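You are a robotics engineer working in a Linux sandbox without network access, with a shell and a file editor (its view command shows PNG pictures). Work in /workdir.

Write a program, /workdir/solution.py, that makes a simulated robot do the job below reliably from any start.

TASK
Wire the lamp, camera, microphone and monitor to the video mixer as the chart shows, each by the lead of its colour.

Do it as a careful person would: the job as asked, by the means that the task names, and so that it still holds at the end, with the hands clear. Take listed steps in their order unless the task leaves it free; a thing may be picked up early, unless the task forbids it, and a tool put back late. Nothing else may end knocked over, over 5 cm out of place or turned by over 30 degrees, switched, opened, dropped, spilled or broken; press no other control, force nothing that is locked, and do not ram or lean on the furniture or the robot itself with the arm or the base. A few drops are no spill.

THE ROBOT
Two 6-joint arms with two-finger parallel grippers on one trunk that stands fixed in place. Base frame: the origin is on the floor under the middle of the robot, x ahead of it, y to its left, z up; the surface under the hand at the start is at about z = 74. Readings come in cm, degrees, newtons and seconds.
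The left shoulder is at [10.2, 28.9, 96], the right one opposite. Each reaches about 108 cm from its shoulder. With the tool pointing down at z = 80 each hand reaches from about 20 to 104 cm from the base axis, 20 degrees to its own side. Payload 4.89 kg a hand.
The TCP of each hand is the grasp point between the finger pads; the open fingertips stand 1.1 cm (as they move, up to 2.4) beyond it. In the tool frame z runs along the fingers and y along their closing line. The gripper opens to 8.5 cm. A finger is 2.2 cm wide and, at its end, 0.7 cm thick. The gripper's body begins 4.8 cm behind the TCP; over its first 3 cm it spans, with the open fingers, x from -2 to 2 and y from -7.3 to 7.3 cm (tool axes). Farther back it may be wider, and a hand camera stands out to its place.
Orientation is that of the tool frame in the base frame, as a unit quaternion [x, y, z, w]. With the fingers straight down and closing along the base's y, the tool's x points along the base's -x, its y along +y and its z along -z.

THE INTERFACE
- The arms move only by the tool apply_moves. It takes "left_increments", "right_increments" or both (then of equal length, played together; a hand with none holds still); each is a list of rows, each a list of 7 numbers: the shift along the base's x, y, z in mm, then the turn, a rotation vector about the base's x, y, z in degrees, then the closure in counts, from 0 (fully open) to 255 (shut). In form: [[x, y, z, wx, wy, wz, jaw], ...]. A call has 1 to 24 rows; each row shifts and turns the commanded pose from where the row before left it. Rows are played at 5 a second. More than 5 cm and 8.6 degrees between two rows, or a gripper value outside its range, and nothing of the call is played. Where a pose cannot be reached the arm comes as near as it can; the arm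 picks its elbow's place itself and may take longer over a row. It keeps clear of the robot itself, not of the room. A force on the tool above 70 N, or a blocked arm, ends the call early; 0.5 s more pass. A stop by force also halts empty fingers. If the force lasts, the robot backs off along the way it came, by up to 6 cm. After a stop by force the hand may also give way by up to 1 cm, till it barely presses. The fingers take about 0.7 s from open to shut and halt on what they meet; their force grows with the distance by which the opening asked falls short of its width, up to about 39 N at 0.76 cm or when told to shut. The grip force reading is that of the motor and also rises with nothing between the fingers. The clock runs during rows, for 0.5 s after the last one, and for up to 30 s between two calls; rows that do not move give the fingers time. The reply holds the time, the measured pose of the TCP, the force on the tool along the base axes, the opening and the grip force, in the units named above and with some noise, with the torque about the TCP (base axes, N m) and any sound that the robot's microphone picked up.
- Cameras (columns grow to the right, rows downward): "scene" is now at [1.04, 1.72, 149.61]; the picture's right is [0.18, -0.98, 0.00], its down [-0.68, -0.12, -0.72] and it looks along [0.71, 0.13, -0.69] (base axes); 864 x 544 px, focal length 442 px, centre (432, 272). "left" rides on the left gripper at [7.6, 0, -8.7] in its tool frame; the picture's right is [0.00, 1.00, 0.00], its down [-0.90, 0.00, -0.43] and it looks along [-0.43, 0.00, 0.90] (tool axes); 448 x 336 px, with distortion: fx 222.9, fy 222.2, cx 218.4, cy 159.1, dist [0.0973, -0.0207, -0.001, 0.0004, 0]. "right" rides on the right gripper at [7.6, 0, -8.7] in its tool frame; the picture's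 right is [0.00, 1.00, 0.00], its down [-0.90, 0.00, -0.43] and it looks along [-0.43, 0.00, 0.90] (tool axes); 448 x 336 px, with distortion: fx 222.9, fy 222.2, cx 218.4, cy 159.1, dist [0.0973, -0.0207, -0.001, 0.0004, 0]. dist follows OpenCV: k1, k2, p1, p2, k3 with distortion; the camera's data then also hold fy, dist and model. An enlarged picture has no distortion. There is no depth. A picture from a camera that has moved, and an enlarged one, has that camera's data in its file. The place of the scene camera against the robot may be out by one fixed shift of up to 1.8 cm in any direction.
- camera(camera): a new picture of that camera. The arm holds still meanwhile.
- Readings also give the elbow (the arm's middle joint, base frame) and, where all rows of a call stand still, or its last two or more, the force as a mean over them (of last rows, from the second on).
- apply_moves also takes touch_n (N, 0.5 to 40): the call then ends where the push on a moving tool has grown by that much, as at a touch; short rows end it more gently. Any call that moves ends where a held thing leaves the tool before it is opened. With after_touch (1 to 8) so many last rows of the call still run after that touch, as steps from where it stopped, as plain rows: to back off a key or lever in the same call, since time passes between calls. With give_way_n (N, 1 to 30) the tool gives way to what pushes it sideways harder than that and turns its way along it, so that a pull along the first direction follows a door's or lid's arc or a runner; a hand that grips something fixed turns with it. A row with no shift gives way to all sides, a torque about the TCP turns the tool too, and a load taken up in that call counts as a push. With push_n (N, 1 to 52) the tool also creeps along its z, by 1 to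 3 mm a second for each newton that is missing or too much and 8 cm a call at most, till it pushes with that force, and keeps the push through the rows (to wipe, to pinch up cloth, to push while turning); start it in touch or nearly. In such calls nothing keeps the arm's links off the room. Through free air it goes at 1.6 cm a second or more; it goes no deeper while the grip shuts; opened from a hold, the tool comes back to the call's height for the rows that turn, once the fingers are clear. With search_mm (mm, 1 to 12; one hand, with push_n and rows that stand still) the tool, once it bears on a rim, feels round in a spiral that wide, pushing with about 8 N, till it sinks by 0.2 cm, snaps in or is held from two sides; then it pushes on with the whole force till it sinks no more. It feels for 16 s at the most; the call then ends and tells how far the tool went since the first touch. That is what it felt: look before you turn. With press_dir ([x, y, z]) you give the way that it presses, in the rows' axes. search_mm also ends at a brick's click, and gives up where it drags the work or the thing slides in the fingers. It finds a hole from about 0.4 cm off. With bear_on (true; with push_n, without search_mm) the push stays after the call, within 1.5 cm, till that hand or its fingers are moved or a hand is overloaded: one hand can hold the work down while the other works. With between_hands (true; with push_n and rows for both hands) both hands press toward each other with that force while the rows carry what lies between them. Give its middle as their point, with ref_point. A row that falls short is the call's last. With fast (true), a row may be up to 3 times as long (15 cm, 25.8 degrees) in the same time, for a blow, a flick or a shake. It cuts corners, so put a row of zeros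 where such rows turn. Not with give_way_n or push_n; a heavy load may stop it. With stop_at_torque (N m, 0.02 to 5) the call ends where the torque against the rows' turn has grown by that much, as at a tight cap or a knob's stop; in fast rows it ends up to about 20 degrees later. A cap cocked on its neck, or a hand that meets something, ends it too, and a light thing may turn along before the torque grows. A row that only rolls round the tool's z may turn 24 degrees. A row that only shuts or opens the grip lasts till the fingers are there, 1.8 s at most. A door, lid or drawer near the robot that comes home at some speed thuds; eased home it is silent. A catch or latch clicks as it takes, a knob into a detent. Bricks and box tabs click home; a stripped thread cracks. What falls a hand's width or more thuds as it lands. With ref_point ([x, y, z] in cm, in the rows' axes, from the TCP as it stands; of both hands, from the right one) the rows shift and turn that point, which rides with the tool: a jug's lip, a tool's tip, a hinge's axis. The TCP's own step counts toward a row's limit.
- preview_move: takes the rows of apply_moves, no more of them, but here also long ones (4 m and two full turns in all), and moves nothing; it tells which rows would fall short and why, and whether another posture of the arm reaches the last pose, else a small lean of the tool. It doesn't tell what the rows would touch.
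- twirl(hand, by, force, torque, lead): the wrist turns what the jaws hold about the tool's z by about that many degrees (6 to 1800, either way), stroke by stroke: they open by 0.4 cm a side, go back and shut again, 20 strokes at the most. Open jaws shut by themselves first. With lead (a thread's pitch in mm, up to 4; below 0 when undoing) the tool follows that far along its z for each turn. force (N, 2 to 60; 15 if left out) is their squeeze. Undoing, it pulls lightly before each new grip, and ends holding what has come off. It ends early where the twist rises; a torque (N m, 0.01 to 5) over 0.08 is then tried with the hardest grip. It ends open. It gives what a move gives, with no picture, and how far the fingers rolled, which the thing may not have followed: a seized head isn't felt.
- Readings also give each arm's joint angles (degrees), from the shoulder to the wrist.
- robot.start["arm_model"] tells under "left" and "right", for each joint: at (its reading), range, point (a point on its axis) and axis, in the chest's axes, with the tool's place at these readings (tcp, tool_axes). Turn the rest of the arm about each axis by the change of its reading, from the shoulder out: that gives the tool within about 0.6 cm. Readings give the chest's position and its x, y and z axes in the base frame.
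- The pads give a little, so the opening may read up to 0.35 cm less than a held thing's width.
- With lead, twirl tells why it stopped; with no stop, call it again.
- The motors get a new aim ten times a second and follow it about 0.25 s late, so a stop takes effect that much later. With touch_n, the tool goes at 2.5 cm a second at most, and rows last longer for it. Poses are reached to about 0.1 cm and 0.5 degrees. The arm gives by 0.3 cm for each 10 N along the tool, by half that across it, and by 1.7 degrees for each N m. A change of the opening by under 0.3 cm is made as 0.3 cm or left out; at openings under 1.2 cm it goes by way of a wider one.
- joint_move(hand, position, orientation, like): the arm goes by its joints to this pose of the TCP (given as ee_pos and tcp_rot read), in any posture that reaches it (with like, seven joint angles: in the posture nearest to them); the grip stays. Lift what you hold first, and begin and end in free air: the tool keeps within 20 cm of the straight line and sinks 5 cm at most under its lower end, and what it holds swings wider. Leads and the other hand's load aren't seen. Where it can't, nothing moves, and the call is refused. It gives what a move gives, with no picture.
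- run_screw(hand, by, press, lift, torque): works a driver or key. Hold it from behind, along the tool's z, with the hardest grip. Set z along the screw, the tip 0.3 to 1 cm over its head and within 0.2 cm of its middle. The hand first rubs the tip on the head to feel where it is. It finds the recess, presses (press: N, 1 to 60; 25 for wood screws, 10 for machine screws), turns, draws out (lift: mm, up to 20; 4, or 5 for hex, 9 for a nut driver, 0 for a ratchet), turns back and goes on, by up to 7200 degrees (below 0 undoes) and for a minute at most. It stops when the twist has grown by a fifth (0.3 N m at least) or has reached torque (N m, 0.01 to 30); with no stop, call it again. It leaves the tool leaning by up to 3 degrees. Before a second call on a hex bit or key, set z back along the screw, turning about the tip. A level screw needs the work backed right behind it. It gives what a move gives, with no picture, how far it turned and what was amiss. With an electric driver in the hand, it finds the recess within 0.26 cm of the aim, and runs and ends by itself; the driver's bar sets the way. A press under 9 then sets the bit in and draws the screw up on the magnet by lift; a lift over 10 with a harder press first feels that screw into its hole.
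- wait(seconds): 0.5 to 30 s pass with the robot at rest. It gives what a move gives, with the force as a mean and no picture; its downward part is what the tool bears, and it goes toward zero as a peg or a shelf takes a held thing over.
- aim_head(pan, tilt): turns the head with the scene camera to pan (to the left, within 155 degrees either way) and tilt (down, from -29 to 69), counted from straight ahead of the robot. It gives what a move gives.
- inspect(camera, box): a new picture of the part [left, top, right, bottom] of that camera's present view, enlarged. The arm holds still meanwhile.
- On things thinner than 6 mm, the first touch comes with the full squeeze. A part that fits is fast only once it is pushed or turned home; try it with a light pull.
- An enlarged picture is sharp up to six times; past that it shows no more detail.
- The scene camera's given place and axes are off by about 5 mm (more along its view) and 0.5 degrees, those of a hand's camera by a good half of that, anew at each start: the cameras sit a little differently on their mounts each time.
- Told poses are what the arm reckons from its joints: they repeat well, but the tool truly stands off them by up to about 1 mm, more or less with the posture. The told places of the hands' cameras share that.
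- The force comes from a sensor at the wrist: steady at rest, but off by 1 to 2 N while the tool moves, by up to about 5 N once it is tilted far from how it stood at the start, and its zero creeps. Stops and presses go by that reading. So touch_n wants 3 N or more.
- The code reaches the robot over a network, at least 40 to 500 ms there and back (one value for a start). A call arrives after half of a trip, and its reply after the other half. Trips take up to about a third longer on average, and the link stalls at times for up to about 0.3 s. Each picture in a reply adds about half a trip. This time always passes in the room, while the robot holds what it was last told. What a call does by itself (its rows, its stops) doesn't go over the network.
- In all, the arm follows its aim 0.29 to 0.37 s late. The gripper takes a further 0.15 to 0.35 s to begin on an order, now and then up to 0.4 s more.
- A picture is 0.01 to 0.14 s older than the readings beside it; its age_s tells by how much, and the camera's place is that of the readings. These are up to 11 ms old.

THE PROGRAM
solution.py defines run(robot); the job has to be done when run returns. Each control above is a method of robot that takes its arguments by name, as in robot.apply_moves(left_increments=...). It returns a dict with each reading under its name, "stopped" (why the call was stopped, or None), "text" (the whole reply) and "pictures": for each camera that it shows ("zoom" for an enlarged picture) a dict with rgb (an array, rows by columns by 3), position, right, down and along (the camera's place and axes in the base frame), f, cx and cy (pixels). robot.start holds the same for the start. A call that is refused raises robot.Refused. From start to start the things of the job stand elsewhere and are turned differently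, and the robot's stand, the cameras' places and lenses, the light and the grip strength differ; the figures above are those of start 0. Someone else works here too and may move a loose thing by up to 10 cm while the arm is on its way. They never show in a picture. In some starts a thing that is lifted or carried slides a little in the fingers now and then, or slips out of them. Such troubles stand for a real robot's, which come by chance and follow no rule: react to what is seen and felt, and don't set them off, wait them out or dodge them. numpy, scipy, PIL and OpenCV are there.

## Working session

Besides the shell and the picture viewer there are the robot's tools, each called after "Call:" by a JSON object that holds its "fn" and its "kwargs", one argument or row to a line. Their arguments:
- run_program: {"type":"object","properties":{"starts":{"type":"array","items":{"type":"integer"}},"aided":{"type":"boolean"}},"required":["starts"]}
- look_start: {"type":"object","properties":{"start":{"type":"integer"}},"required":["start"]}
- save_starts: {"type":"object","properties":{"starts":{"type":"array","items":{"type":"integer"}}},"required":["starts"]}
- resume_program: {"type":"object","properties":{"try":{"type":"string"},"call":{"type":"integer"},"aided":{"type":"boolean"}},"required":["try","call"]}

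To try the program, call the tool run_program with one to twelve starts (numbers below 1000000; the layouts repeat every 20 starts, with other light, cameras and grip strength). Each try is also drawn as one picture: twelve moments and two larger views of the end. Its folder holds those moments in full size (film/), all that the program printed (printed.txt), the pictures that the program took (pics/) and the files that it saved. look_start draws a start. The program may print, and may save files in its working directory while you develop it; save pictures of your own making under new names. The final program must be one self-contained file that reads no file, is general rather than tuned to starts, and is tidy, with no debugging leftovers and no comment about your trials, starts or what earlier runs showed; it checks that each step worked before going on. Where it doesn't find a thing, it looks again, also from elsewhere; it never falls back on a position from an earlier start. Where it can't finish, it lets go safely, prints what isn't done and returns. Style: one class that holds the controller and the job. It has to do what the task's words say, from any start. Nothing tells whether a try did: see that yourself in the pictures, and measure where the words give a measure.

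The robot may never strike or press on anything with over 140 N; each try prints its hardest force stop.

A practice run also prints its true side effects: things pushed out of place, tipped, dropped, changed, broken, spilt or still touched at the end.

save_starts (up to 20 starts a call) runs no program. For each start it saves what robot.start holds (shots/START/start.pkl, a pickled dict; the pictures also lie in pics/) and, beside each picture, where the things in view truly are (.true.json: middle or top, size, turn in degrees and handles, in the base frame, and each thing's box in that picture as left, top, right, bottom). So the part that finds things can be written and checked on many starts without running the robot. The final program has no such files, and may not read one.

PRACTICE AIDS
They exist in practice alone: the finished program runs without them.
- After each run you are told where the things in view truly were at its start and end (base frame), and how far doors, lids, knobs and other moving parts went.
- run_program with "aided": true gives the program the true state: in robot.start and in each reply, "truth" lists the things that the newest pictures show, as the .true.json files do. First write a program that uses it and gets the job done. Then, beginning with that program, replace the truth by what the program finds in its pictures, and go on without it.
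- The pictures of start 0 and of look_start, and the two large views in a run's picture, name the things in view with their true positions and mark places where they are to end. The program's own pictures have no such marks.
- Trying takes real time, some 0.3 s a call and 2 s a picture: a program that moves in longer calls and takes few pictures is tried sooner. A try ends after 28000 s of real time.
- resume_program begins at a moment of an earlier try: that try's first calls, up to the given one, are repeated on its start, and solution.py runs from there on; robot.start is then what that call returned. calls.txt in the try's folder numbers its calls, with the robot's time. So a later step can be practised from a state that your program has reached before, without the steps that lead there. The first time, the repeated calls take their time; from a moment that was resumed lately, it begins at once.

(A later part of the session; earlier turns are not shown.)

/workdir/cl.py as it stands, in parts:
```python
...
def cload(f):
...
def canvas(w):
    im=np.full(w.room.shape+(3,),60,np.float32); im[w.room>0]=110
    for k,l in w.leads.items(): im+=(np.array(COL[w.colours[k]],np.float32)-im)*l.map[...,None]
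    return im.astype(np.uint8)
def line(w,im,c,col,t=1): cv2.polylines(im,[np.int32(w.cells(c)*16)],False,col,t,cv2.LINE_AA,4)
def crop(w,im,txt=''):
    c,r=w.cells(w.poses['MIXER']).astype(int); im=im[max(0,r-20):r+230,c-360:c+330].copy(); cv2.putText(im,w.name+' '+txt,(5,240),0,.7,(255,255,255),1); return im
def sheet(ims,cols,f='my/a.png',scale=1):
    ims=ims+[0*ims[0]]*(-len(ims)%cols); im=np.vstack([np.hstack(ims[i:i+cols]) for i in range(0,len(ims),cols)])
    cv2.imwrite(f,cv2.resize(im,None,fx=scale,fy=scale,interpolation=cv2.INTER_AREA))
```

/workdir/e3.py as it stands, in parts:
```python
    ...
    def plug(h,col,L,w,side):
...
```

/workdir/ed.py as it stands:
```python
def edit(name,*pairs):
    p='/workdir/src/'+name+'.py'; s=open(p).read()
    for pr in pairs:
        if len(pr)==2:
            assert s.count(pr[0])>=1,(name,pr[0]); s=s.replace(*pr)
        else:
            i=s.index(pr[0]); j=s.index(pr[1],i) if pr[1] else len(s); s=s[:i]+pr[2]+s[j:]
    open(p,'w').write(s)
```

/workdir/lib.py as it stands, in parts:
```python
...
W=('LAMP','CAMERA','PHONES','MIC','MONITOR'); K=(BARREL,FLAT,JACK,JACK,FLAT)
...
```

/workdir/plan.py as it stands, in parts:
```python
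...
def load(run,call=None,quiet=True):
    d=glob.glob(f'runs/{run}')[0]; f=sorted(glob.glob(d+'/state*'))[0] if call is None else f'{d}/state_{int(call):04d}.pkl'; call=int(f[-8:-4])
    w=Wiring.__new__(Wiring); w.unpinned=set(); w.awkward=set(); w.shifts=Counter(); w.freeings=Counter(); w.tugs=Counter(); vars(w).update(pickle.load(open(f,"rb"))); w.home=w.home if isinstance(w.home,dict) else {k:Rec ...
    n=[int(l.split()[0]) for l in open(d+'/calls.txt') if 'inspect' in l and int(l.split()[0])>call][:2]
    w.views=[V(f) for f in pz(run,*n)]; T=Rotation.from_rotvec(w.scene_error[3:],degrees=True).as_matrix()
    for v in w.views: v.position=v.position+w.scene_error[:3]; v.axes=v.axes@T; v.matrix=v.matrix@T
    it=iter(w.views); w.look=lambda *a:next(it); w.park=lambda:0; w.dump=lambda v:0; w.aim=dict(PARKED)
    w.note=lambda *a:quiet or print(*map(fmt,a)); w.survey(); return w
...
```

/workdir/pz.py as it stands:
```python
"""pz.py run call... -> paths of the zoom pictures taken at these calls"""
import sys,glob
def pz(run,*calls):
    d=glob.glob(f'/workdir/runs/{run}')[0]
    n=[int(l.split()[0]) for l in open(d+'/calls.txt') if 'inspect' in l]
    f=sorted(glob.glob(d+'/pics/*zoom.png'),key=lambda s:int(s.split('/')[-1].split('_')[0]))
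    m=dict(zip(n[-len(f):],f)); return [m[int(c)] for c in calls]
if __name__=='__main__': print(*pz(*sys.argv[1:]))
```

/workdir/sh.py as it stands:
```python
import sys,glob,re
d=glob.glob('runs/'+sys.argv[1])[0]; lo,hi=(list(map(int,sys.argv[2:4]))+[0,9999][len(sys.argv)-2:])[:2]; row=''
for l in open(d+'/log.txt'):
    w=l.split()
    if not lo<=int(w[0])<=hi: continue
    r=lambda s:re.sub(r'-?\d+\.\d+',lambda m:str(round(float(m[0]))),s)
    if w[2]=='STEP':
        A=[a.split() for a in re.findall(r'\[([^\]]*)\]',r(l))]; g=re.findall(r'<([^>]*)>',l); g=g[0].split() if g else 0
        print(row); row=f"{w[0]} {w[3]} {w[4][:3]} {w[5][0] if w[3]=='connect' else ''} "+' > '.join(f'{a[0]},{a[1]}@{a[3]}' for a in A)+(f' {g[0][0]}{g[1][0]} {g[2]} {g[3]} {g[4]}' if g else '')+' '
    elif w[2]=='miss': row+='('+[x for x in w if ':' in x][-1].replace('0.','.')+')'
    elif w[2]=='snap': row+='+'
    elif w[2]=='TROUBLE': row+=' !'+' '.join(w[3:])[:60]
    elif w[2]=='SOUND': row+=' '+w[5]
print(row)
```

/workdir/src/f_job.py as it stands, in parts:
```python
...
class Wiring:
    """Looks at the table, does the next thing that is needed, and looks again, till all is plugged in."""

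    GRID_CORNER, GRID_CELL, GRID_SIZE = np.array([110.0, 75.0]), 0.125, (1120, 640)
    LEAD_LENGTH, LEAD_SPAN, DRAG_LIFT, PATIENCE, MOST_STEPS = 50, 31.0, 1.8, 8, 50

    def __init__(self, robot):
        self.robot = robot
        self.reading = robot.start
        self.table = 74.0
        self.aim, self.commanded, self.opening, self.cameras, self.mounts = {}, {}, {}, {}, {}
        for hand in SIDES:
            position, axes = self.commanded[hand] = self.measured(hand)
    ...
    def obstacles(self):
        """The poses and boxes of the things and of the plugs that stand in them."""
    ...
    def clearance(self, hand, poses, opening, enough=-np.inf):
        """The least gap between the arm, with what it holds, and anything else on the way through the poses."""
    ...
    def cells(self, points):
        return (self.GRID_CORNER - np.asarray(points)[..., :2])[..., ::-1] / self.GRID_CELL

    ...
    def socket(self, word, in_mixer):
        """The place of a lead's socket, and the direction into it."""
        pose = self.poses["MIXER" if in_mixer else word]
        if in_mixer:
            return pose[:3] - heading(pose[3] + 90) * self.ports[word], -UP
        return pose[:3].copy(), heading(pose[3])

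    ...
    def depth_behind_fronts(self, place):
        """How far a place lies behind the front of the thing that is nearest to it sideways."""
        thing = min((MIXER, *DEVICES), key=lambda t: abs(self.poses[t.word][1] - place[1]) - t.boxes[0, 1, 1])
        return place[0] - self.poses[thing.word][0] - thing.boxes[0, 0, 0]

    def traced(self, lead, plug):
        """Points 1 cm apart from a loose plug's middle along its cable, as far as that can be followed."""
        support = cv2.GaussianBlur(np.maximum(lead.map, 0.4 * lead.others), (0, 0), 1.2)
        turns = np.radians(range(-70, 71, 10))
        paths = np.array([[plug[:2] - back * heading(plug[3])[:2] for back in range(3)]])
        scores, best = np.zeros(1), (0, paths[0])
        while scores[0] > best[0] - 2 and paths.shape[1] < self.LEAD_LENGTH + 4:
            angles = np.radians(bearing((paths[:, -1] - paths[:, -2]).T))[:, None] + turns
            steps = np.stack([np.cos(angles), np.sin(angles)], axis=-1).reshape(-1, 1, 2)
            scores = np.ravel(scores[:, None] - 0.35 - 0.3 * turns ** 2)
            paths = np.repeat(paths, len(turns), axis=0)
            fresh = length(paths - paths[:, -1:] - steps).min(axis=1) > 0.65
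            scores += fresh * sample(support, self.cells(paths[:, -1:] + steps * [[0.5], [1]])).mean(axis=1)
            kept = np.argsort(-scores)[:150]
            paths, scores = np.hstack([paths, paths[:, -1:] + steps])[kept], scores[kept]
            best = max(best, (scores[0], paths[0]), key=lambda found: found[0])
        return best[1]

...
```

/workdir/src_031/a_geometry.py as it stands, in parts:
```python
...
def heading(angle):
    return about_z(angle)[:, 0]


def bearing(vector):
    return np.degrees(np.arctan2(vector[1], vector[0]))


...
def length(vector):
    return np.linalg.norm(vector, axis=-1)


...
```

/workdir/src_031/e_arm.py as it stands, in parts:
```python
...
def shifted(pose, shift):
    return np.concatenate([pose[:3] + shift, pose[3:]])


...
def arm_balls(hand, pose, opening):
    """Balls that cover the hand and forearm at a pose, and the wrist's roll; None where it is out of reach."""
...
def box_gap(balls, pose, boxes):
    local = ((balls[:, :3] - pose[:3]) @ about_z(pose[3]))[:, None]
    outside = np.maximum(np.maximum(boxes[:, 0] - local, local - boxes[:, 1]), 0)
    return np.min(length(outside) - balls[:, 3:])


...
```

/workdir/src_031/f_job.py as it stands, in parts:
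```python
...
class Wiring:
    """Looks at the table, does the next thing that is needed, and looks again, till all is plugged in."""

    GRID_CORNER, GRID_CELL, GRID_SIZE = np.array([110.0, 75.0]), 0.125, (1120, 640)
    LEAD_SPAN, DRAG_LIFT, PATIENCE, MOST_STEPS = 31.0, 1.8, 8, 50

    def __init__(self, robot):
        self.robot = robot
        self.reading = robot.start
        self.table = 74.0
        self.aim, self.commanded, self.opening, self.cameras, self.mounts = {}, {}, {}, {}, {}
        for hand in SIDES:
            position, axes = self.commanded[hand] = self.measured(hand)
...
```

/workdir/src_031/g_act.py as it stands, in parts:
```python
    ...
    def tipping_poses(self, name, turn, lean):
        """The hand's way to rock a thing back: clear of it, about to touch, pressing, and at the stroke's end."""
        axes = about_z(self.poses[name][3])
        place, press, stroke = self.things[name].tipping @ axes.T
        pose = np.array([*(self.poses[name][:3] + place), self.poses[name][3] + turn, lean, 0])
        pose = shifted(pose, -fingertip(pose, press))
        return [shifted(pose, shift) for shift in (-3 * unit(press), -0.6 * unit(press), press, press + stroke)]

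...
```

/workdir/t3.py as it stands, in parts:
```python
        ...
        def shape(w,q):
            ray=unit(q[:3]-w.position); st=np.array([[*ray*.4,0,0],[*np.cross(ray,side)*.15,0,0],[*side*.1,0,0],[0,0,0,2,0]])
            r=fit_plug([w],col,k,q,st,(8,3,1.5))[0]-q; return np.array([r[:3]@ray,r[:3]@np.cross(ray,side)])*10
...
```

View /workdir/my/a.png

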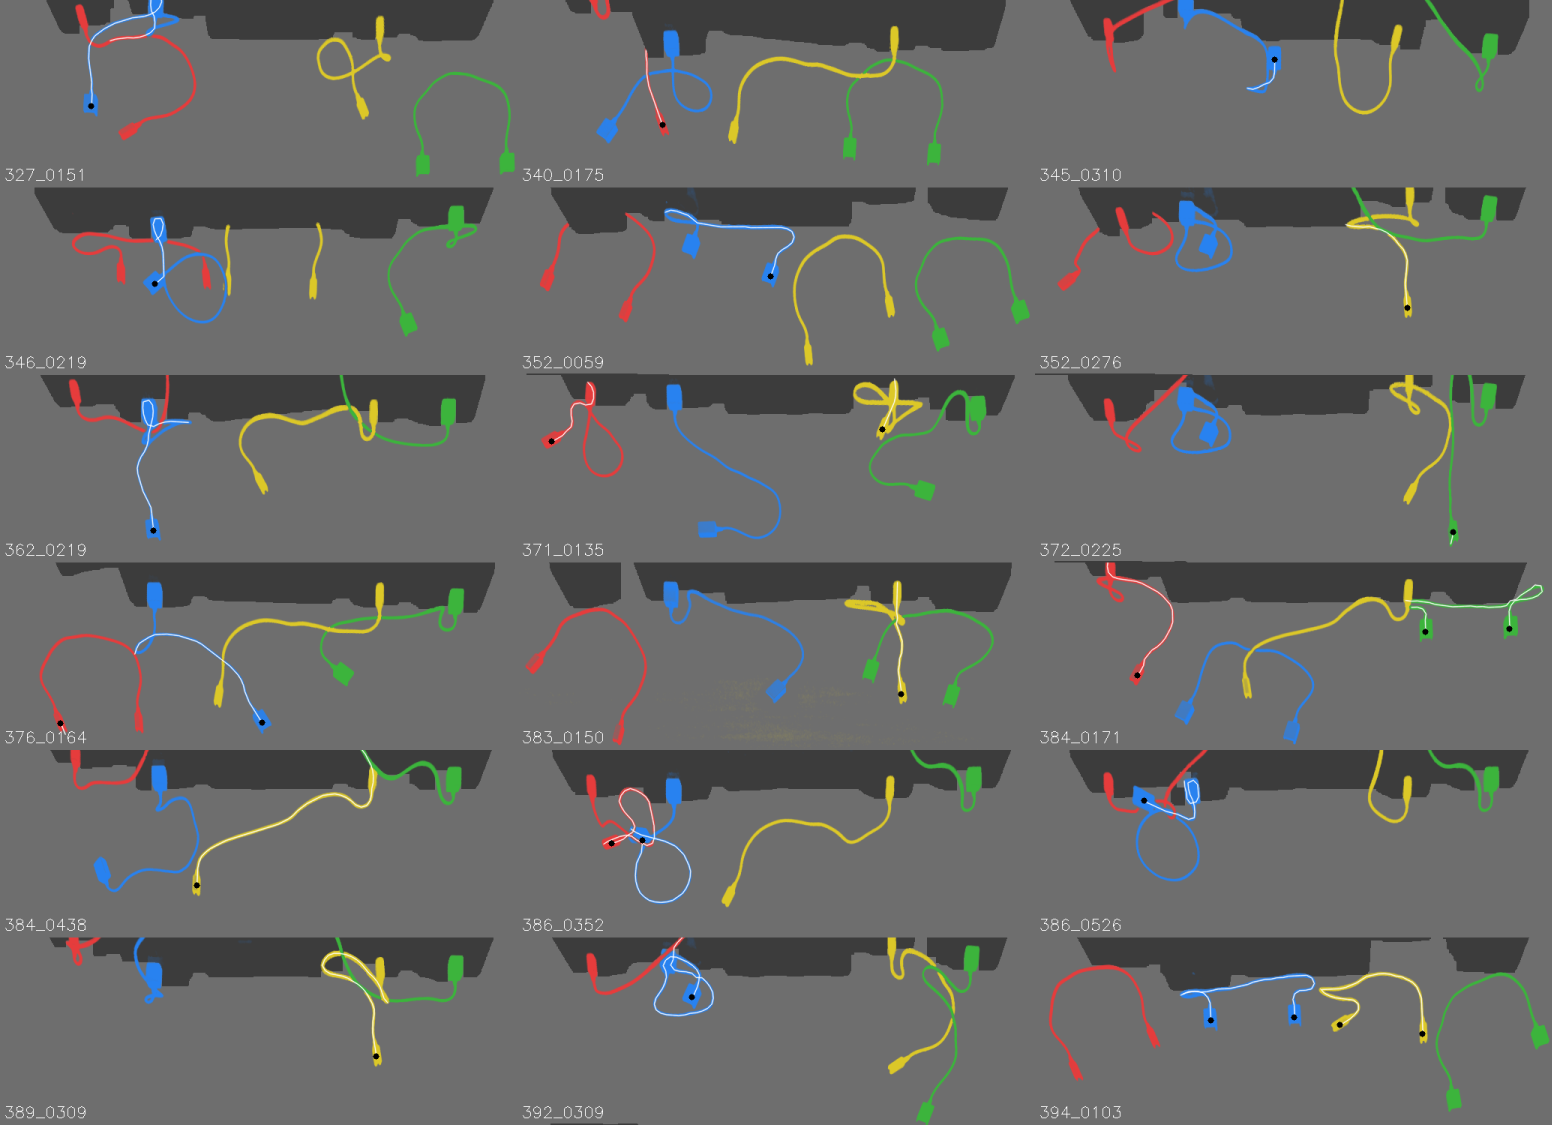

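```bash
cd /workdir && python - <<'E'
from ed import edit
edit('f_job',('''    def traced(self, lead, plug):
        """Points 1 cm apart from a loose plug's middle along its cable, as far as that can be followed."""
''','''    def traced(self, lead, plug):
        """Points 1 cm apart from a loose plug's middle along its cable, as far as that can be followed."""
'''),('paths.shape[1] < self.LEAD_LENGTH + 4','paths.shape[1] <= LEAD_LENGTH'),
('LEAD_LENGTH, LEAD_SPAN, DRAG_LIFT, PATIENCE, MOST_STEPS = 50, 31.0,','LEAD_SPAN, DRAG_LIFT, PATIENCE, MOST_STEPS = 31.0,'))
open('src/e_cable.py','w').write('''
# ---------------------------------------------------------------- cables
# A cable is a row of points on the table, about 1 cm apart, from the middle of one plug to that of the other.

LEAD_LENGTH = 41


def resampled(points, marks):
    """The places along a line of points at the given distances from its start."""
    along = np.append(0, np.cumsum(length(np.diff(points, axis=0))))
    return np.column_stack([np.interp(marks, along, values) for values in points.T])


def completed(trace, end):
    """A cable from as much of it as could be followed and the place of its other end."""
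    points = np.vstack([trace, end[:2]])
    return resampled(points, np.linspace(0, len(trace) - 1 + length(points[-1] - points[-2]), LEAD_LENGTH + 1))


def drawn(cable, plug, stiff):
    """How a cable will lie with its first plug taken elsewhere, stiff for some way from that; and how much moves."""
    tail = plug[:2] - stiff * heading(plug[3])[:2]
    slack = np.arange(len(cable)) - stiff - length(cable - tail)
    moved = np.argmax(np.append(slack[:-1] >= 0, True))
    return resampled(np.vstack([plug[:2], tail, cable[moved:]]), np.arange(len(cable))), moved

''')
E
cat > t34.py <<'E'
from cl import *
F=sorted(glob.glob('cache/*.z')); ims=[]
for f,g in list(zip(F,F[1:]))[int(sys.argv[2])::int(sys.argv[3])]:
    if f[:-7]!=g[:-7]: continue
    st=pickle.loads(zlib.decompress(open(f,'rb').read()))['step']; W=st.split()
    if not st or W[3]!=sys.argv[1] or W[5]=='True': continue
    w=cload(f); word=W[4]; A=[np.array(a.split(),float) for a in re.findall(r'\[([^\]]*)\]',st)]; l=w.leads[word]
    if not l.plugs: continue
    i=np.argmin([length(p[:2]-A[0][:2]) for p in l.plugs]); end=l.plugs[1-i] if len(l.plugs)==2 else w.socket(word,False)[0]
    c=completed(l.cables[i],end); n=cload(g)
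    if W[3]=='connect':
        if (word,False) not in n.home: continue
        p=w.poses[word]; new,m=drawn(c,shifted(p,-1.5*heading(p[3])),6)
    else: new,m=drawn(c,np.array([*A[1][:3],bearing(A[1][:2]-A[0][:2])]),3)
    im=canvas(n); line(w,im,c,(0,0,0)); line(w,im,new,(255,255,255)); cv2.circle(im,tuple(w.cells(c[0]).astype(int)),5,(0,0,0),-1); cv2.circle(im,tuple(w.cells(new[-1]).astype(int)),4,(255,255,255),-1)
    ims.append(crop(w,im,re.findall('<([^>]*)>',st)[0][:1]))
print(len(ims)); sheet(ims[:21],3,scale=.75)
E
python t34.py connect 0 5
```

```text
20
```

View /workdir/my/a.png

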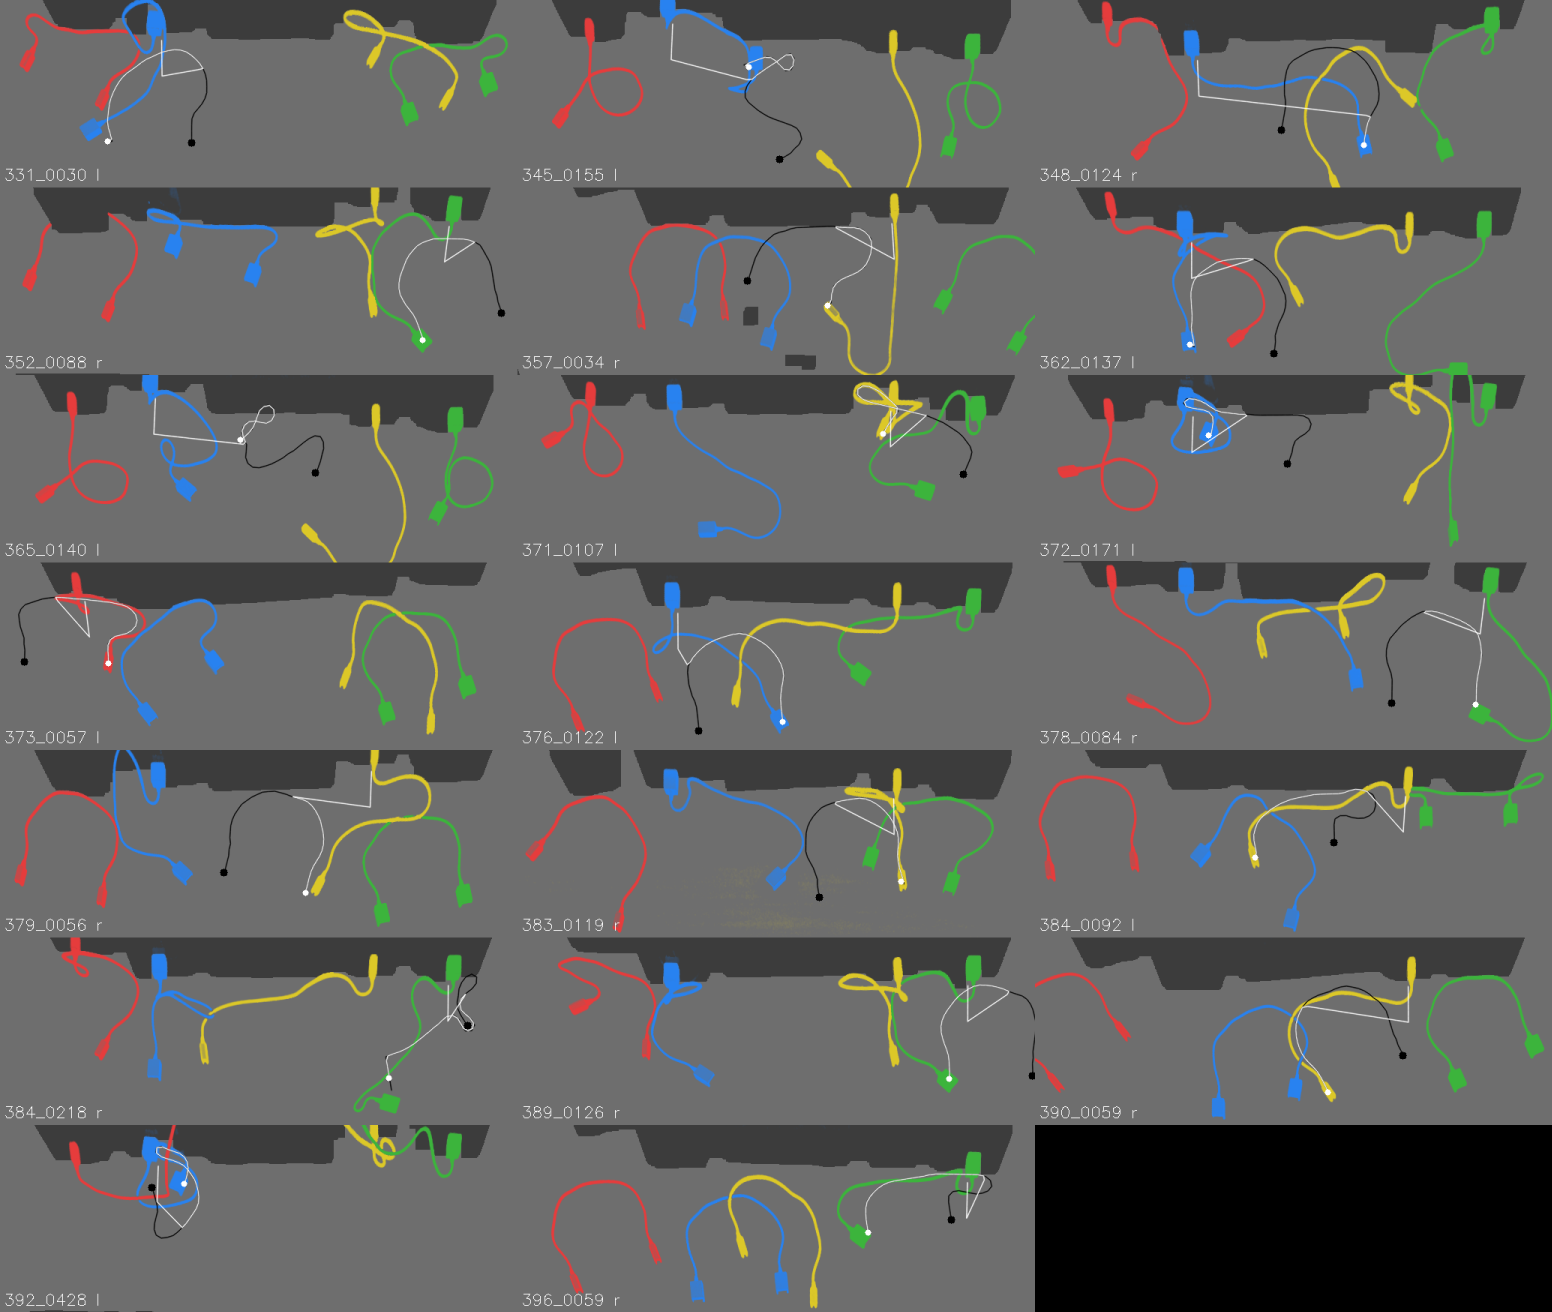

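```bash
cd /workdir && sed -i 's/ims\[:21\]/ims[-18:]/' t34.py && python t34.py shift 1 3
```

```text
19
```

View /workdir/my/a.png

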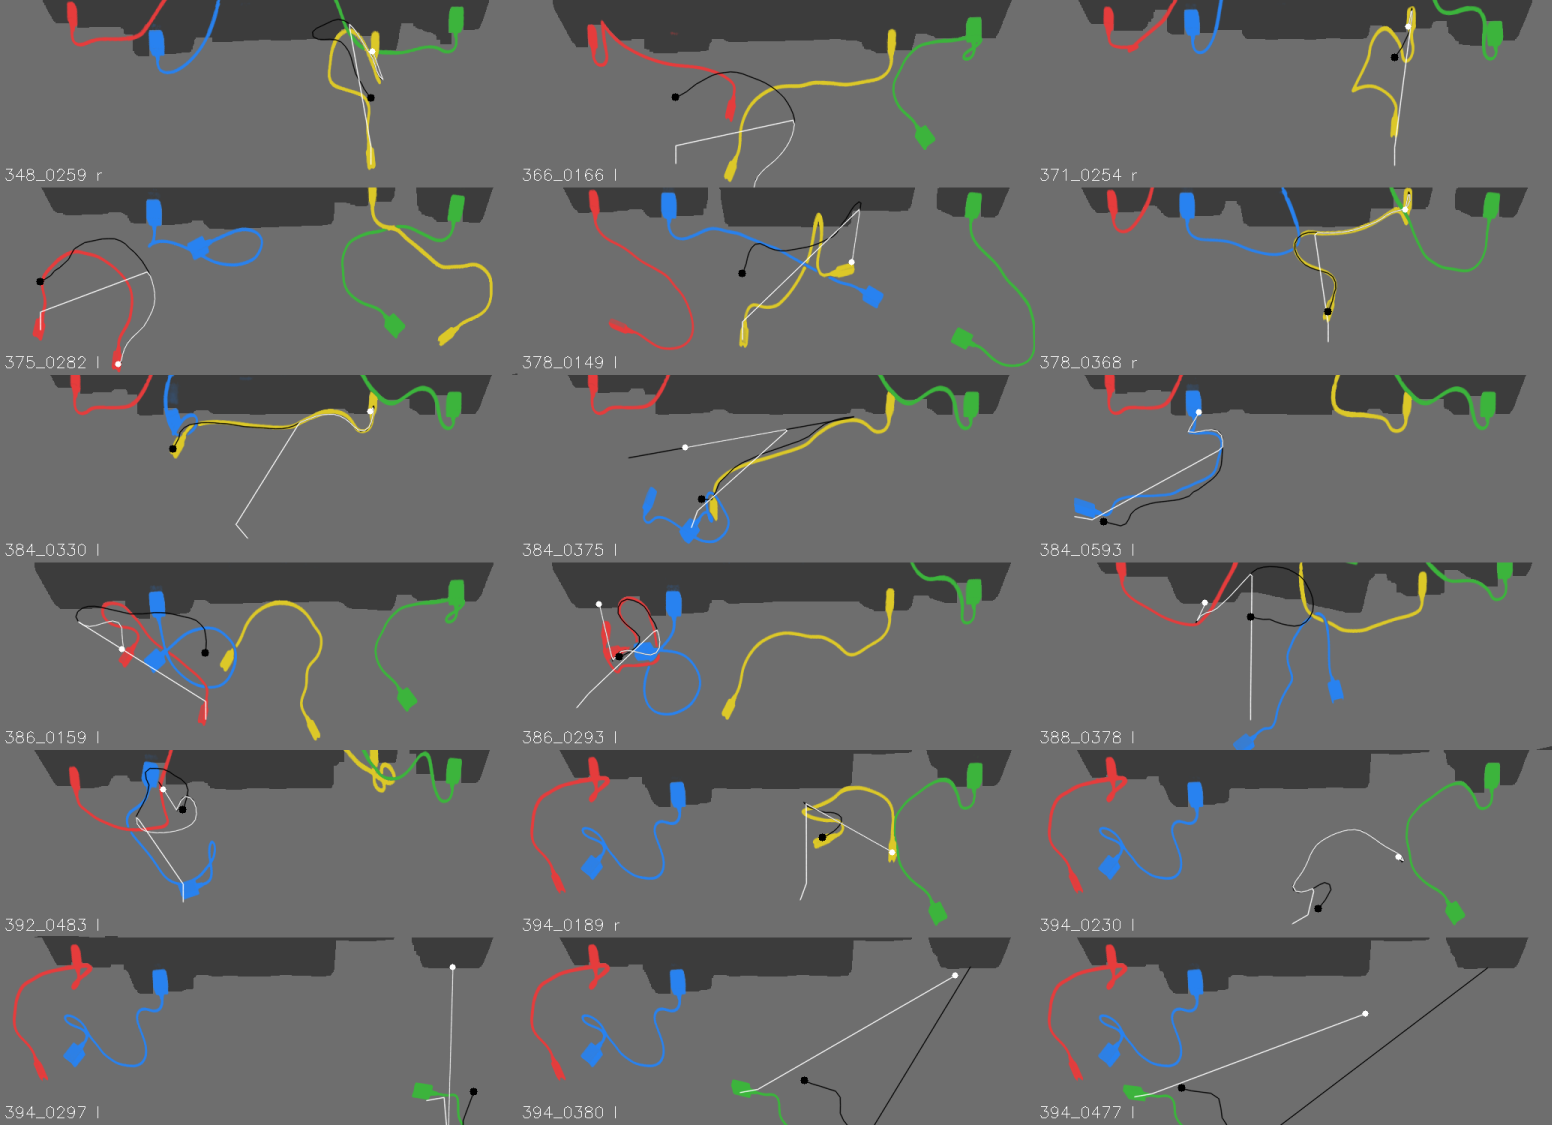

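```bash
cd /workdir && grep -h -B1 "TROUBLE.*\(blocked\|short\|passed\)" runs/031_*/log.txt | cut -c1-230; for p in 388 384 386 392; do echo == $p; for c in $(grep "TROUBLE.*\(blocked\|short\|passed\)" runs/031_start$p/log.txt | cut -d' ' -f1); do awk -v c=$c '$1>=c-2 && $1<=c' runs/031_start$p/moves.txt | cut -c1-130; done; done; cat x1.py
```

```text
53 t130 pulled False [4.3 1.8 0.3] [54.47 8.16 77.24 -0.11 20 0]
56 t135 TROUBLE the left hand fell short
--
345 t658 pick LAMP <left True 0 0.55 0 0> [0.18 -0.02 0 -0.29 0] propped [0.02 -0.06 -0.16 0.12 -0.68] 0.17 0.42
350 t668 TROUBLE stopped in row 2 (left hand): the force on the tool passed its limit at 70 N (the readings are from after the stop); the commanded pose is now the measured one
--
71 t163 pick MIC <left True -35 0.20 0 0> [-0.25 0.07 0 0.06 0] propped [0.07 0.03 -0.08 0.2 -0.16] 0.00 0.47
81 t184 TROUBLE stopped in row 5 (right hand): the arm was blocked (forearm on something outside); the commanded pose is now the measured one
--
99 t235 pick MIC <left True -48 0.55 0 0> [-0.19 0.09 0 -0.21 0] propped [-0.03 0.01 -0.02 0.72 -0.67] 0.00 0.42
108 t254 TROUBLE stopped in row 4 (right hand): the arm was blocked (forearm on something outside); the commanded pose is now the measured one
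--
478 t861 pick CAMERA <left True 0 0.55 35 0> [0.05 -0.01 0 -0.32 0] propped [0.06 0.03 -0.18 0.05 -0.66] 0.05 0.44
481 t868 TROUBLE stopped in row 2 (left hand): the force on the tool passed its limit at 70 N (the readings are from after the stop); the commanded pose is now the measured one
== 388
79 r [90.2 10.2 84.2 1 32 0] dev [0.01 -0.01 0.03] [0.2 -0.2 -0] F [0 0 0]
80 r [90.4 10.2 81.8 1 32 0] dev [0.01 0.28 1.14] [0.1 -1 0.1] F [0 0 -1] the right forearm leant on something, up to 34 N hardest
81 r [90.4 10.2 81.8 1 32 0] dev [0.28 0.42 1.25] [0.5 -0.9 0.1] F [0 0 -0] the right forearm leant on something, up to 83 N harde
106 r [90.2 10.2 84.2 1 32 0] dev [0.03 -0.01 -0.02] [-0.3 0.5 -0.2] F [0 0 0] hardest press of base, trunk or arm so far: 82 N st
107 r [90.4 10.2 81.8 1 32 0] dev [0.1 0.17 1.17] [0.2 -0.8 -0] F [0 -0 0] the right forearm leant on something, up to 34 N hardes
108 r [90.4 10.2 81.8 1 32 0] dev [0.23 0.45 1.44] [0.7 -1.3 0.3] F [0 -0 0] the right forearm leant on something, up to 82 N hard
== 384
55 r [56.5 8.2 77.2 -0.1 20 0] dev [-0.1 -0.1 -0.06] [-0.1 0.3 0.1] F [-0 0 -0]
56 l [88.8 5.5 81.9 -0.4 8 0] dev [-0.05 0.01 2.28] [-0.1 -0.3 -0.2] F [-1 -1 0]
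== 386
348 l [66.6 34.6 77 -75.3 0 0] dev [0.06 0.04 0.06] [0.2 -0.3 0.1] F [6 2 6]
349 l [66.6 34.6 77 -75.3 0 0] dev [0.11 0.05 0.06] [-0 -0.3 -0.1] F [9 2 7]
350 l [66.6 34.6 77 -75.3 0 0] dev [0.38 0.14 0.79] [0.7 -1 -0] F [6 1 11] stops so far: 1, the hardest at 70 N stopped in row 2 (
== 392
479 l [71 24.6 79.5 17.4 0 0] dev [-0.01 0.05 0] [0.2 0 0.3] F [-1 -0 0]
480 l [71 24.6 77 17.4 0 0] dev [0.02 -0.12 -0.01] [0.2 0 -0.3] F [0 -1 1]
481 l [71 24.6 77 17.4 0 0] dev [0.2 0.01 0.59] [-0.8 -0.3 0.1] F [1 0 6] stops so far: 1, the hardest at 70 N stopped in row 2 (l
def _lg(s, hand, away):
    for (w, m), seat in s.home.items():
        if seat.hold is s.held[hand]:
            s.move(hand, shifted(s.aim[hand], -s.socket(w, m)[1] * (1.1 if m else .65)), pace=0.3, pressing=True)
    Wiring.let_go(s, hand, away)
Dev.let_go = _lg
```

```bash
cd /workdir && awk '$1>=47 && $1<=58' runs/031_start384/moves.txt | cut -c1-110; awk '$1==81' runs/031_start388/moves.txt | cut -c80-400; grep -l "leant" runs/0[23]*/moves.txt; grep -h -o "the [a-z]* [a-z ]* leant on something, up to [0-9]* N" runs/0[23]*/moves.txt | sort | uniq -c; python sh.py 031_start388 | cut -c1-130 | head -12; cat runs/031_start388/calls.txt | sed -n 79,82p; ls runs/031_start388/film; python - <<'E'
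import json
for t in json.load(open('shots/1008/pics/000_scene.true.json')): print(str(t)[:170])
E
```

```text
47 r [65.6 8.1 77.2 -1.6 20 0] dev [0.03 0.03 -0.01] [-0.4 0.2 -0] F [1 0 -1]
48 l [88.6 5.5 84.3 -0.4 8 0] dev [-0.11 0 -0.01] [0.5 0.2 -0.1] F [-1 -0 0]
49 l [88.8 5.5 81.9 -0.4 8 0] dev [0.04 -0.01 0.06] [-0.1 0.2 -0.1] F [0 -0 1]
50 l [89 5.5 78.9 -0.4 8 0] dev [-0.14 0.01 2.37] [-0.1 -0.3 -0.1] F [-12 4 40]
51 l [89.9 5.5 78.8 -0.4 8 0] dev [-0.22 0.03 2.42] [-0.1 -0.1 -0.2] F [-15 4 41]
53 r [54.5 8.2 77.2 -0.1 20 0] dev [0 0.06 0.09] [0.5 -0.2 0.1] F [4 2 0] stopped in row 12 (right hand): the 
55 r [56.5 8.2 77.2 -0.1 20 0] dev [-0.1 -0.1 -0.06] [-0.1 0.3 0.1] F [-0 0 -0]
56 l [88.8 5.5 81.9 -0.4 8 0] dev [-0.05 0.01 2.28] [-0.1 -0.3 -0.2] F [-1 -1 0]
57 r [65.6 8.1 79.8 -1.6 20 0] dev [0.01 -0.05 -0.05] [0.1 -0.3 0.1] F [0 0 -0]
58 r [65.6 8.1 77.8 -1.6 20 0] dev [0.03 0.05 0.08] [-0.3 0.2 0.1] F [0 -0 0]
 right forearm leant on something, up to 83 N hardest press of base, trunk or arm so far: 82 N stops so far: 1 stopped in row 5 (right hand): the arm was blocked (forearm on something outside); the commanded pose is now the measured one
runs/031_start388/moves.txt
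      2 the right forearm leant on something, up to 17 N
      3 the right forearm leant on something, up to 18 N
      1 the right forearm leant on something, up to 20 N
      2 the right forearm leant on something, up to 34 N
      1 the right forearm leant on something, up to 82 N
      1 the right forearm leant on something, up to 83 N

32 connect MON F 65,-26@200 rF 20 0.15 0 +
60 free MIC  64,5@197 lT -35 0.20 0  !stopped in row 5 (right hand): the arm was blocked (forearm 
88 free MIC  64,5@197 lT -48 0.55 0  !stopped in row 4 (right hand): the arm was blocked (forearm 
116 free MIC  64,5@196 rT -48 0.55 0 
174 connect LAM F 64,51@159 lF 20 0.15 0 +
202 connect CAM F 55,1@179 lF 20 0.15 0 +
230 shift MIC  68,-1@246 > 57,-1@0 rT 0 0.55 0 
248 connect MIC F 57,-1@208 rF 20 0.15 0 +
282 connect MON T 60,-13@198 rT 34 0.15 0 (.09:10)(.07:11)+
318 connect LAM T 58,37@88 lT 34 0.15 0 +
345 connect MIC T 53,6@224 rT 34 0.15 0 (.03:9)(.03:10)+
79 181.2 s apply_moves
80 182.7 s apply_moves
81 184.3 s apply_moves
82 186.2 s apply_moves
00_0s.png
01_55s.png
02_94s.png
03_118s.png
04_156s.png
05_217s.png
06_287s.png
07_360s.png
08_461s.png
09_579s.png
10_762s.png
11_907s.png
time_s
things
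```

Call:
{"fn": "look_start", "kwargs": {
  "start": 388
}}

```text
time_s: 0.0
left_ee_pos: [60.69, 37.3, 103.81]
left_tcp_rot: [0.0, 1.0, 0.0, 0.0]
left_force: [0.0, 0.0, 0.0]
left_torque: [0.0, 0.0, 0.0]
left_grip_width: 8.5
left_grasp_force: 0.0
left_joint angles: [-9.2, 7.2, 0.0, 97.8, 105.0, 90.0, -9.2]
left_elbow: [11.41, 42.21, 138.18]
right_ee_pos: [59.08, -9.59, 99.66]
right_tcp_rot: [0.0, 1.0, 0.0, 0.001]
right_force: [0.0, 0.0, 0.0]
right_torque: [0.0, 0.0, 0.0]
right_grip_width: 8.5
right_grasp_force: 0.0
right_joint angles: [19.0, 18.6, 0.0, 89.9, 108.6, 90.0, 19.0]
right_elbow: [18.61, -36.91, 136.31]
chest position: [0.0, -0.0, 96.0]
chest axes: [[1.0, 0.0, 0.0], [0.0, 1.0, 0.0], [0.0, 0.0, 1.0]]
head pan, tilt: [12.5, 47.5]
pictures: runs/036_start388/pics/000_scene.png, runs/036_start388/pics/000_right.png, runs/036_start388/pics/000_left.png
```

```bash
cd /workdir && cat > solution.py <<'E'
def run(robot):
    print({k:v for k,v in robot.start.items() if k.startswith('right') and ('elbow' in k or 'joint' in k)})
    robot.camera(camera='scene'); robot.camera(camera='left')
    raise SystemExit
E
```

```text
(no output)
```

Call:
{"fn": "resume_program", "kwargs": {
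  "try": "031_start388",
  "call": 80
}}

```text
start 388: the program ran to its end; ended at 184 s after 2 calls; force stops 0; side effects: fk microphone is still touched; fk yellow lead b is still touched; picture: runs/037_start388/film.png
truly, at the start (base frame, cm): red lead middle [71.4, 40.7, 74.3]; red plug middle [64.4, 50.9, 74.6], turned -111.0 degrees; red plug middle [59.4, 37.8, 74.6], turned -111.0 degrees; blue lead middle [71.6, 5.5, 74.3]; blue plug middle [62.8, 14.1, 74.6], turned -100.0 degrees; blue plug middle [60.3, 0.3, 74.6], turned -100.0 degrees; yellow lead middle [75.9, 1.9, 74.4]; yellow plug middle [68.1, -8.0, 74.6], turned -72.0 degrees; yellow plug middle [63.7, 5.2, 74.6], turned -73.0 degrees; green lead middle [71.4, -16.2, 74.3]; green plug middle [64.1, -26.2, 74.6], turned -70.0 degrees; green plug middle [59.4, -13.0, 74.6], turned -70.0 degrees; desk microphone middle [81.5, -7.0, 84.0], turned -90.0 degrees; video camera middle [82.0, 28.5, 82.0], turned -87.0 degrees; field monitor middle [85.3, -19.9, 83.0], turned -88.0 degrees; video lamp middle [86.2, 41.8, 84.2], turned -89.0 degrees
truly, at the end (base frame, cm): red lead middle [71.4, 40.7, 74.3]; blue lead middle [71.6, 5.5, 74.3]; blue plug middle [62.8, 14.1, 74.6], turned -100.0 degrees; blue plug middle [60.3, 0.3, 74.6], turned -100.0 degrees; yellow lead middle [75.8, 1.8, 74.5]; yellow plug middle [68.1, -8.0, 74.6], turned -72.0 degrees; yellow plug middle [63.6, 5.2, 75.0], turned -73.0 degrees; green lead middle [73.2, -14.3, 74.9]; green plug middle [78.3, -20.1, 77.0], turned 92.0 degrees; video mixer middle [84.6, 10.1, 76.4], turned -89.0 degrees; wiring chart middle [104.0, 0.3, 87.3], turned -89.0 degrees; video camera middle [82.0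, 28.5, 82.0], turned -87.0 degrees; desk microphone middle [81.5, -7.0, 84.0], turned -90.0 degrees; field monitor middle [85.3, -19.9, 83.0], turned -88.0 degrees; video lamp middle [86.2, 41.8, 84.2], turned -89.0 degrees
{'right_joint angles': [27.4, 73.6, 0.0, 30.8, 134.6, 103.9, 22.5], 'right_elbow': [41.9, -22.58, 108.01], "right joints allow a turn about the tool's z of": [150.0, -190.0]}
```

```bash
cd /workdir && python - <<'E'
from plan import *
im=cv2.imread('runs/037_start388/film.png'); print(im.shape); h=im.shape[0]; cv2.imwrite('my/a.png',im[int(h*.58):])
w=load('031_start388',57)
p=np.array([90.4,10.5,82.9,1,32,0]); b,_=arm_balls('right',p,0); print(b[-11:], w.poses['MIC'],w.poses['MIXER'])
for o in w.obstacles(): print(round(box_gap(b[-9:],*o),2),end=' ')
print([w.clearance('right',[q],0) for q in w.tipping_poses('MIXER',0,32)])
E
```

```text
(1000, 1280, 3)
[[ 86.21   7.43  89.68   2.3 ]
 [ 78.36   9.19  86.92   2.4 ]
 [ 69.83   6.25  98.55   5.2 ]
 [ 72.76   0.62  98.55   5.2 ]
 [ 75.68  -5.02  98.55   5.2 ]
 [ 70.11  -8.05 100.1    5.2 ]
 [ 64.53 -11.07 101.65   5.2 ]
 [ 58.95 -14.1  103.21   5.2 ]
 [ 53.37 -17.13 104.76   5.2 ]
 [ 47.79 -20.16 106.31   5.2 ]
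 [ 42.21 -23.18 107.87   5.2 ]] [76.42 -6.99 77.    1.27] [81.8  10.08 78.8   1.03]
14.88 29.14 8.0 0.95 15.23 17.17 [np.float64(0.8656192360018197), np.float64(0.4593724648458606), np.float64(-0.9294050728798222), np.float64(-1.7252099392768137)]
```

View /workdir/my/a.png

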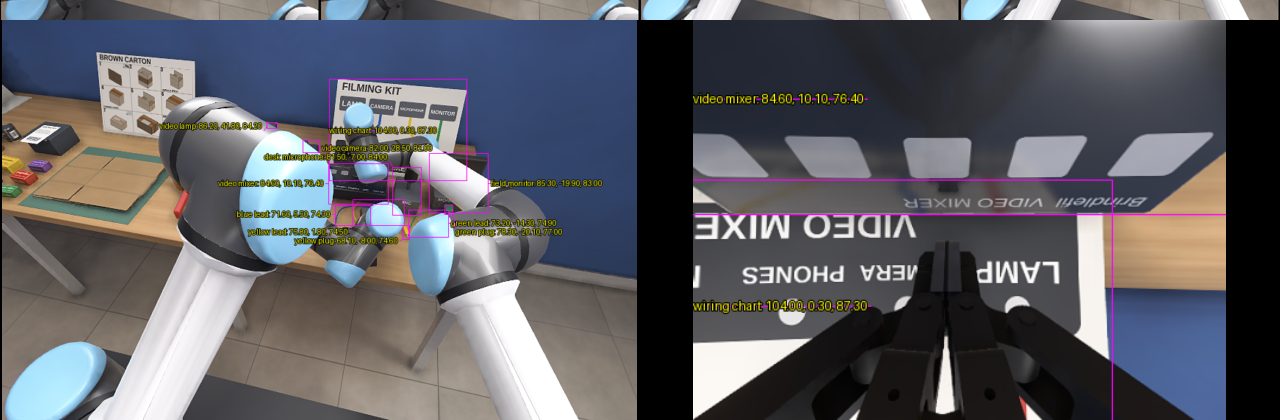

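```bash
cd /workdir && grep TROUBLE runs/02[245]_*/log.txt runs/031_*/log.txt | sed -E 's/runs\/[0-9]+_start([0-9]+)[^ ]* t[0-9]+ TROUBLE /\1 /; s/(red|blue|yellow|green|left|right) //; s/row [0-9]+//' | cut -c1-70 | awk '{n=$1; $1=""; a[$0]=a[$0]" "n} END{for(k in a) print k":"a[k]}' | sort; cat x2.py | head -30; ls x*.py
```

```text
 a cable lies against the plug: 386 386 392 392 394
 no clear way for the hand: 323 323
 stopped in (hand): the arm was blocked (forearm on something outs: 388 388
 stopped in (hand): the force on the tool passed its limit at 70 N: 386 392
 stopped in (hand): the held thing left the tool; the commanded po: 386 392 392
 the fingers closed to 1.19 cm on the plug: 394 394 394
 the fingers closed to 1.68 cm on the plug: 352 352 352 352 352 378
 the fingers closed to 2.4 cm on the plug: 384
 the fingers missed the cable: 386 386
 the fingers missed the plug: 371 371 394
 the hand fell short: 324 346 346 346 375 384
 the plug did not go in: 327 327 334 345 345 357 375 378 378 384 386 389 392 394 394
 the plug does not show clearly: 366 372 376 384 384 384 394 394 394 394
 the plug is not where it was seen: 327 327 327 327 345 345 345 345 345
 the socket of the LAMP is not where it was seen: 352
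 the socket of the MIXER is not where it was seen: 357
def _pi(s, hand, mouth, place, inward, tip):
    start = mouth.copy(); s.move(hand, shifted(start, -0.4 * inward), pace=0.8, rest=2); free = s.force(hand)
    for bear, tilt, yaw in VARS:
        p = tilted(start, place, tilt); R = about_z(yaw); p = np.array([*(place + R @ (p[:3] - place)), p[3] + yaw, *p[4:]])
        s.move(hand, shifted(p, -0.1 * inward), pace=0.8, rest=2)
        aside = np.zeros(3); s.sounds = []; tr = []; snap = 0; first = None
        for depth in np.arange(0.5, tip + 1.3, 0.12):
            s.move(hand, shifted(p, depth * inward + aside), pace=0.3, pressing=True)
            felt = s.force(hand) - free; push = -felt @ inward; sunk = (s.measured(hand)[0] - p[:3]) @ inward
            tr.append(f'{sunk:.2f}:{push:.0f}/{felt[2]:.0f}')
            if any('snap' in x for x in s.sounds): tr.append('S'); s.sounds = []; snap = 1
            if sunk > tip + 0.2 or push > 26: break
            side = felt - bear * UP * min(1, push / 8); aside += np.clip((side - inward * (side @ inward)) / 40, -0.12, 0.12)
        print(bear, tilt, yaw, *tr[2:], fmt(aside))
        slid = max(0, sunk - tip + (0 if snap else 0.42))
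        s.move(hand, shifted(p, sunk * inward + aside * (1, 1, 0)), pace=0.3, pressing=True)
        start = shifted(start, slid * inward + aside * (1, 1, 0)); place = place + slid * inward
        s.move(hand, shifted(p, (slid - 0.1) * inward + aside * (1, 1, 0)), pace=0.3, pressing=True)
    raise ValueError
VARS = [(3, 0, 0), (8, 0, 0), (13, 0, 0), (0, 0, 0), (3, 3, 0), (3, -3, 0), (3, 0, 3), (3, 0, -3)]
Dev.push_in = _pi
x1.py
x2.py
xlib.py
```

```bash
cd /workdir && cat > t35.py <<'E'
from cl import *
ims=[]
F=sorted(glob.glob('cache/*.z')); seen=Counter()
for f in F:
    seen[f[:-7]]+=1
    if seen[f[:-7]]>3: continue
    w=cload(f)
    for k,l in w.leads.items():
        if len(l.plugs)<2: continue
        d=[w.depth_behind_fronts(c[-1]) for c in l.cables]; n=sum(map(len,l.cables)); gap=length(l.cables[0][-1]-l.cables[1][-1])
        t=n<42 and min(d)>-3 and gap>2.5
        if t!=bool(l.pinned_by):
            print(w.name,k,l.pinned_by,n,np.round(d,1),round(gap,1)); im=canvas(w)
            for c in l.cables: line(w,im,c,(0,0,0))
            ims.append(crop(w,im,k))
sheet(ims[:12],3,scale=.75)
E
python t35.py
```

```text
352_0030 MIC ['MIXER'] 84 [ -9.9 -17.8] 14.0
375_0030 LAMP ['LAMP'] 65 [-16.    1.6] 18.0
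375_0057 LAMP ['LAMP'] 65 [-16.    1.6] 18.0
375_0088 LAMP ['LAMP'] 65 [-16.    1.6] 18.0
390_0030 CAMERA ['MIXER'] 84 [-18.2  -9.2] 14.5
392_0030 MIC ['MIXER'] 84 [ -9.7 -17.8] 13.9
394_0030 CAMERA [] 18 [-2.2 -1. ] 21.8
394_0060 CAMERA [] 18 [-2.2 -1. ] 21.8
```

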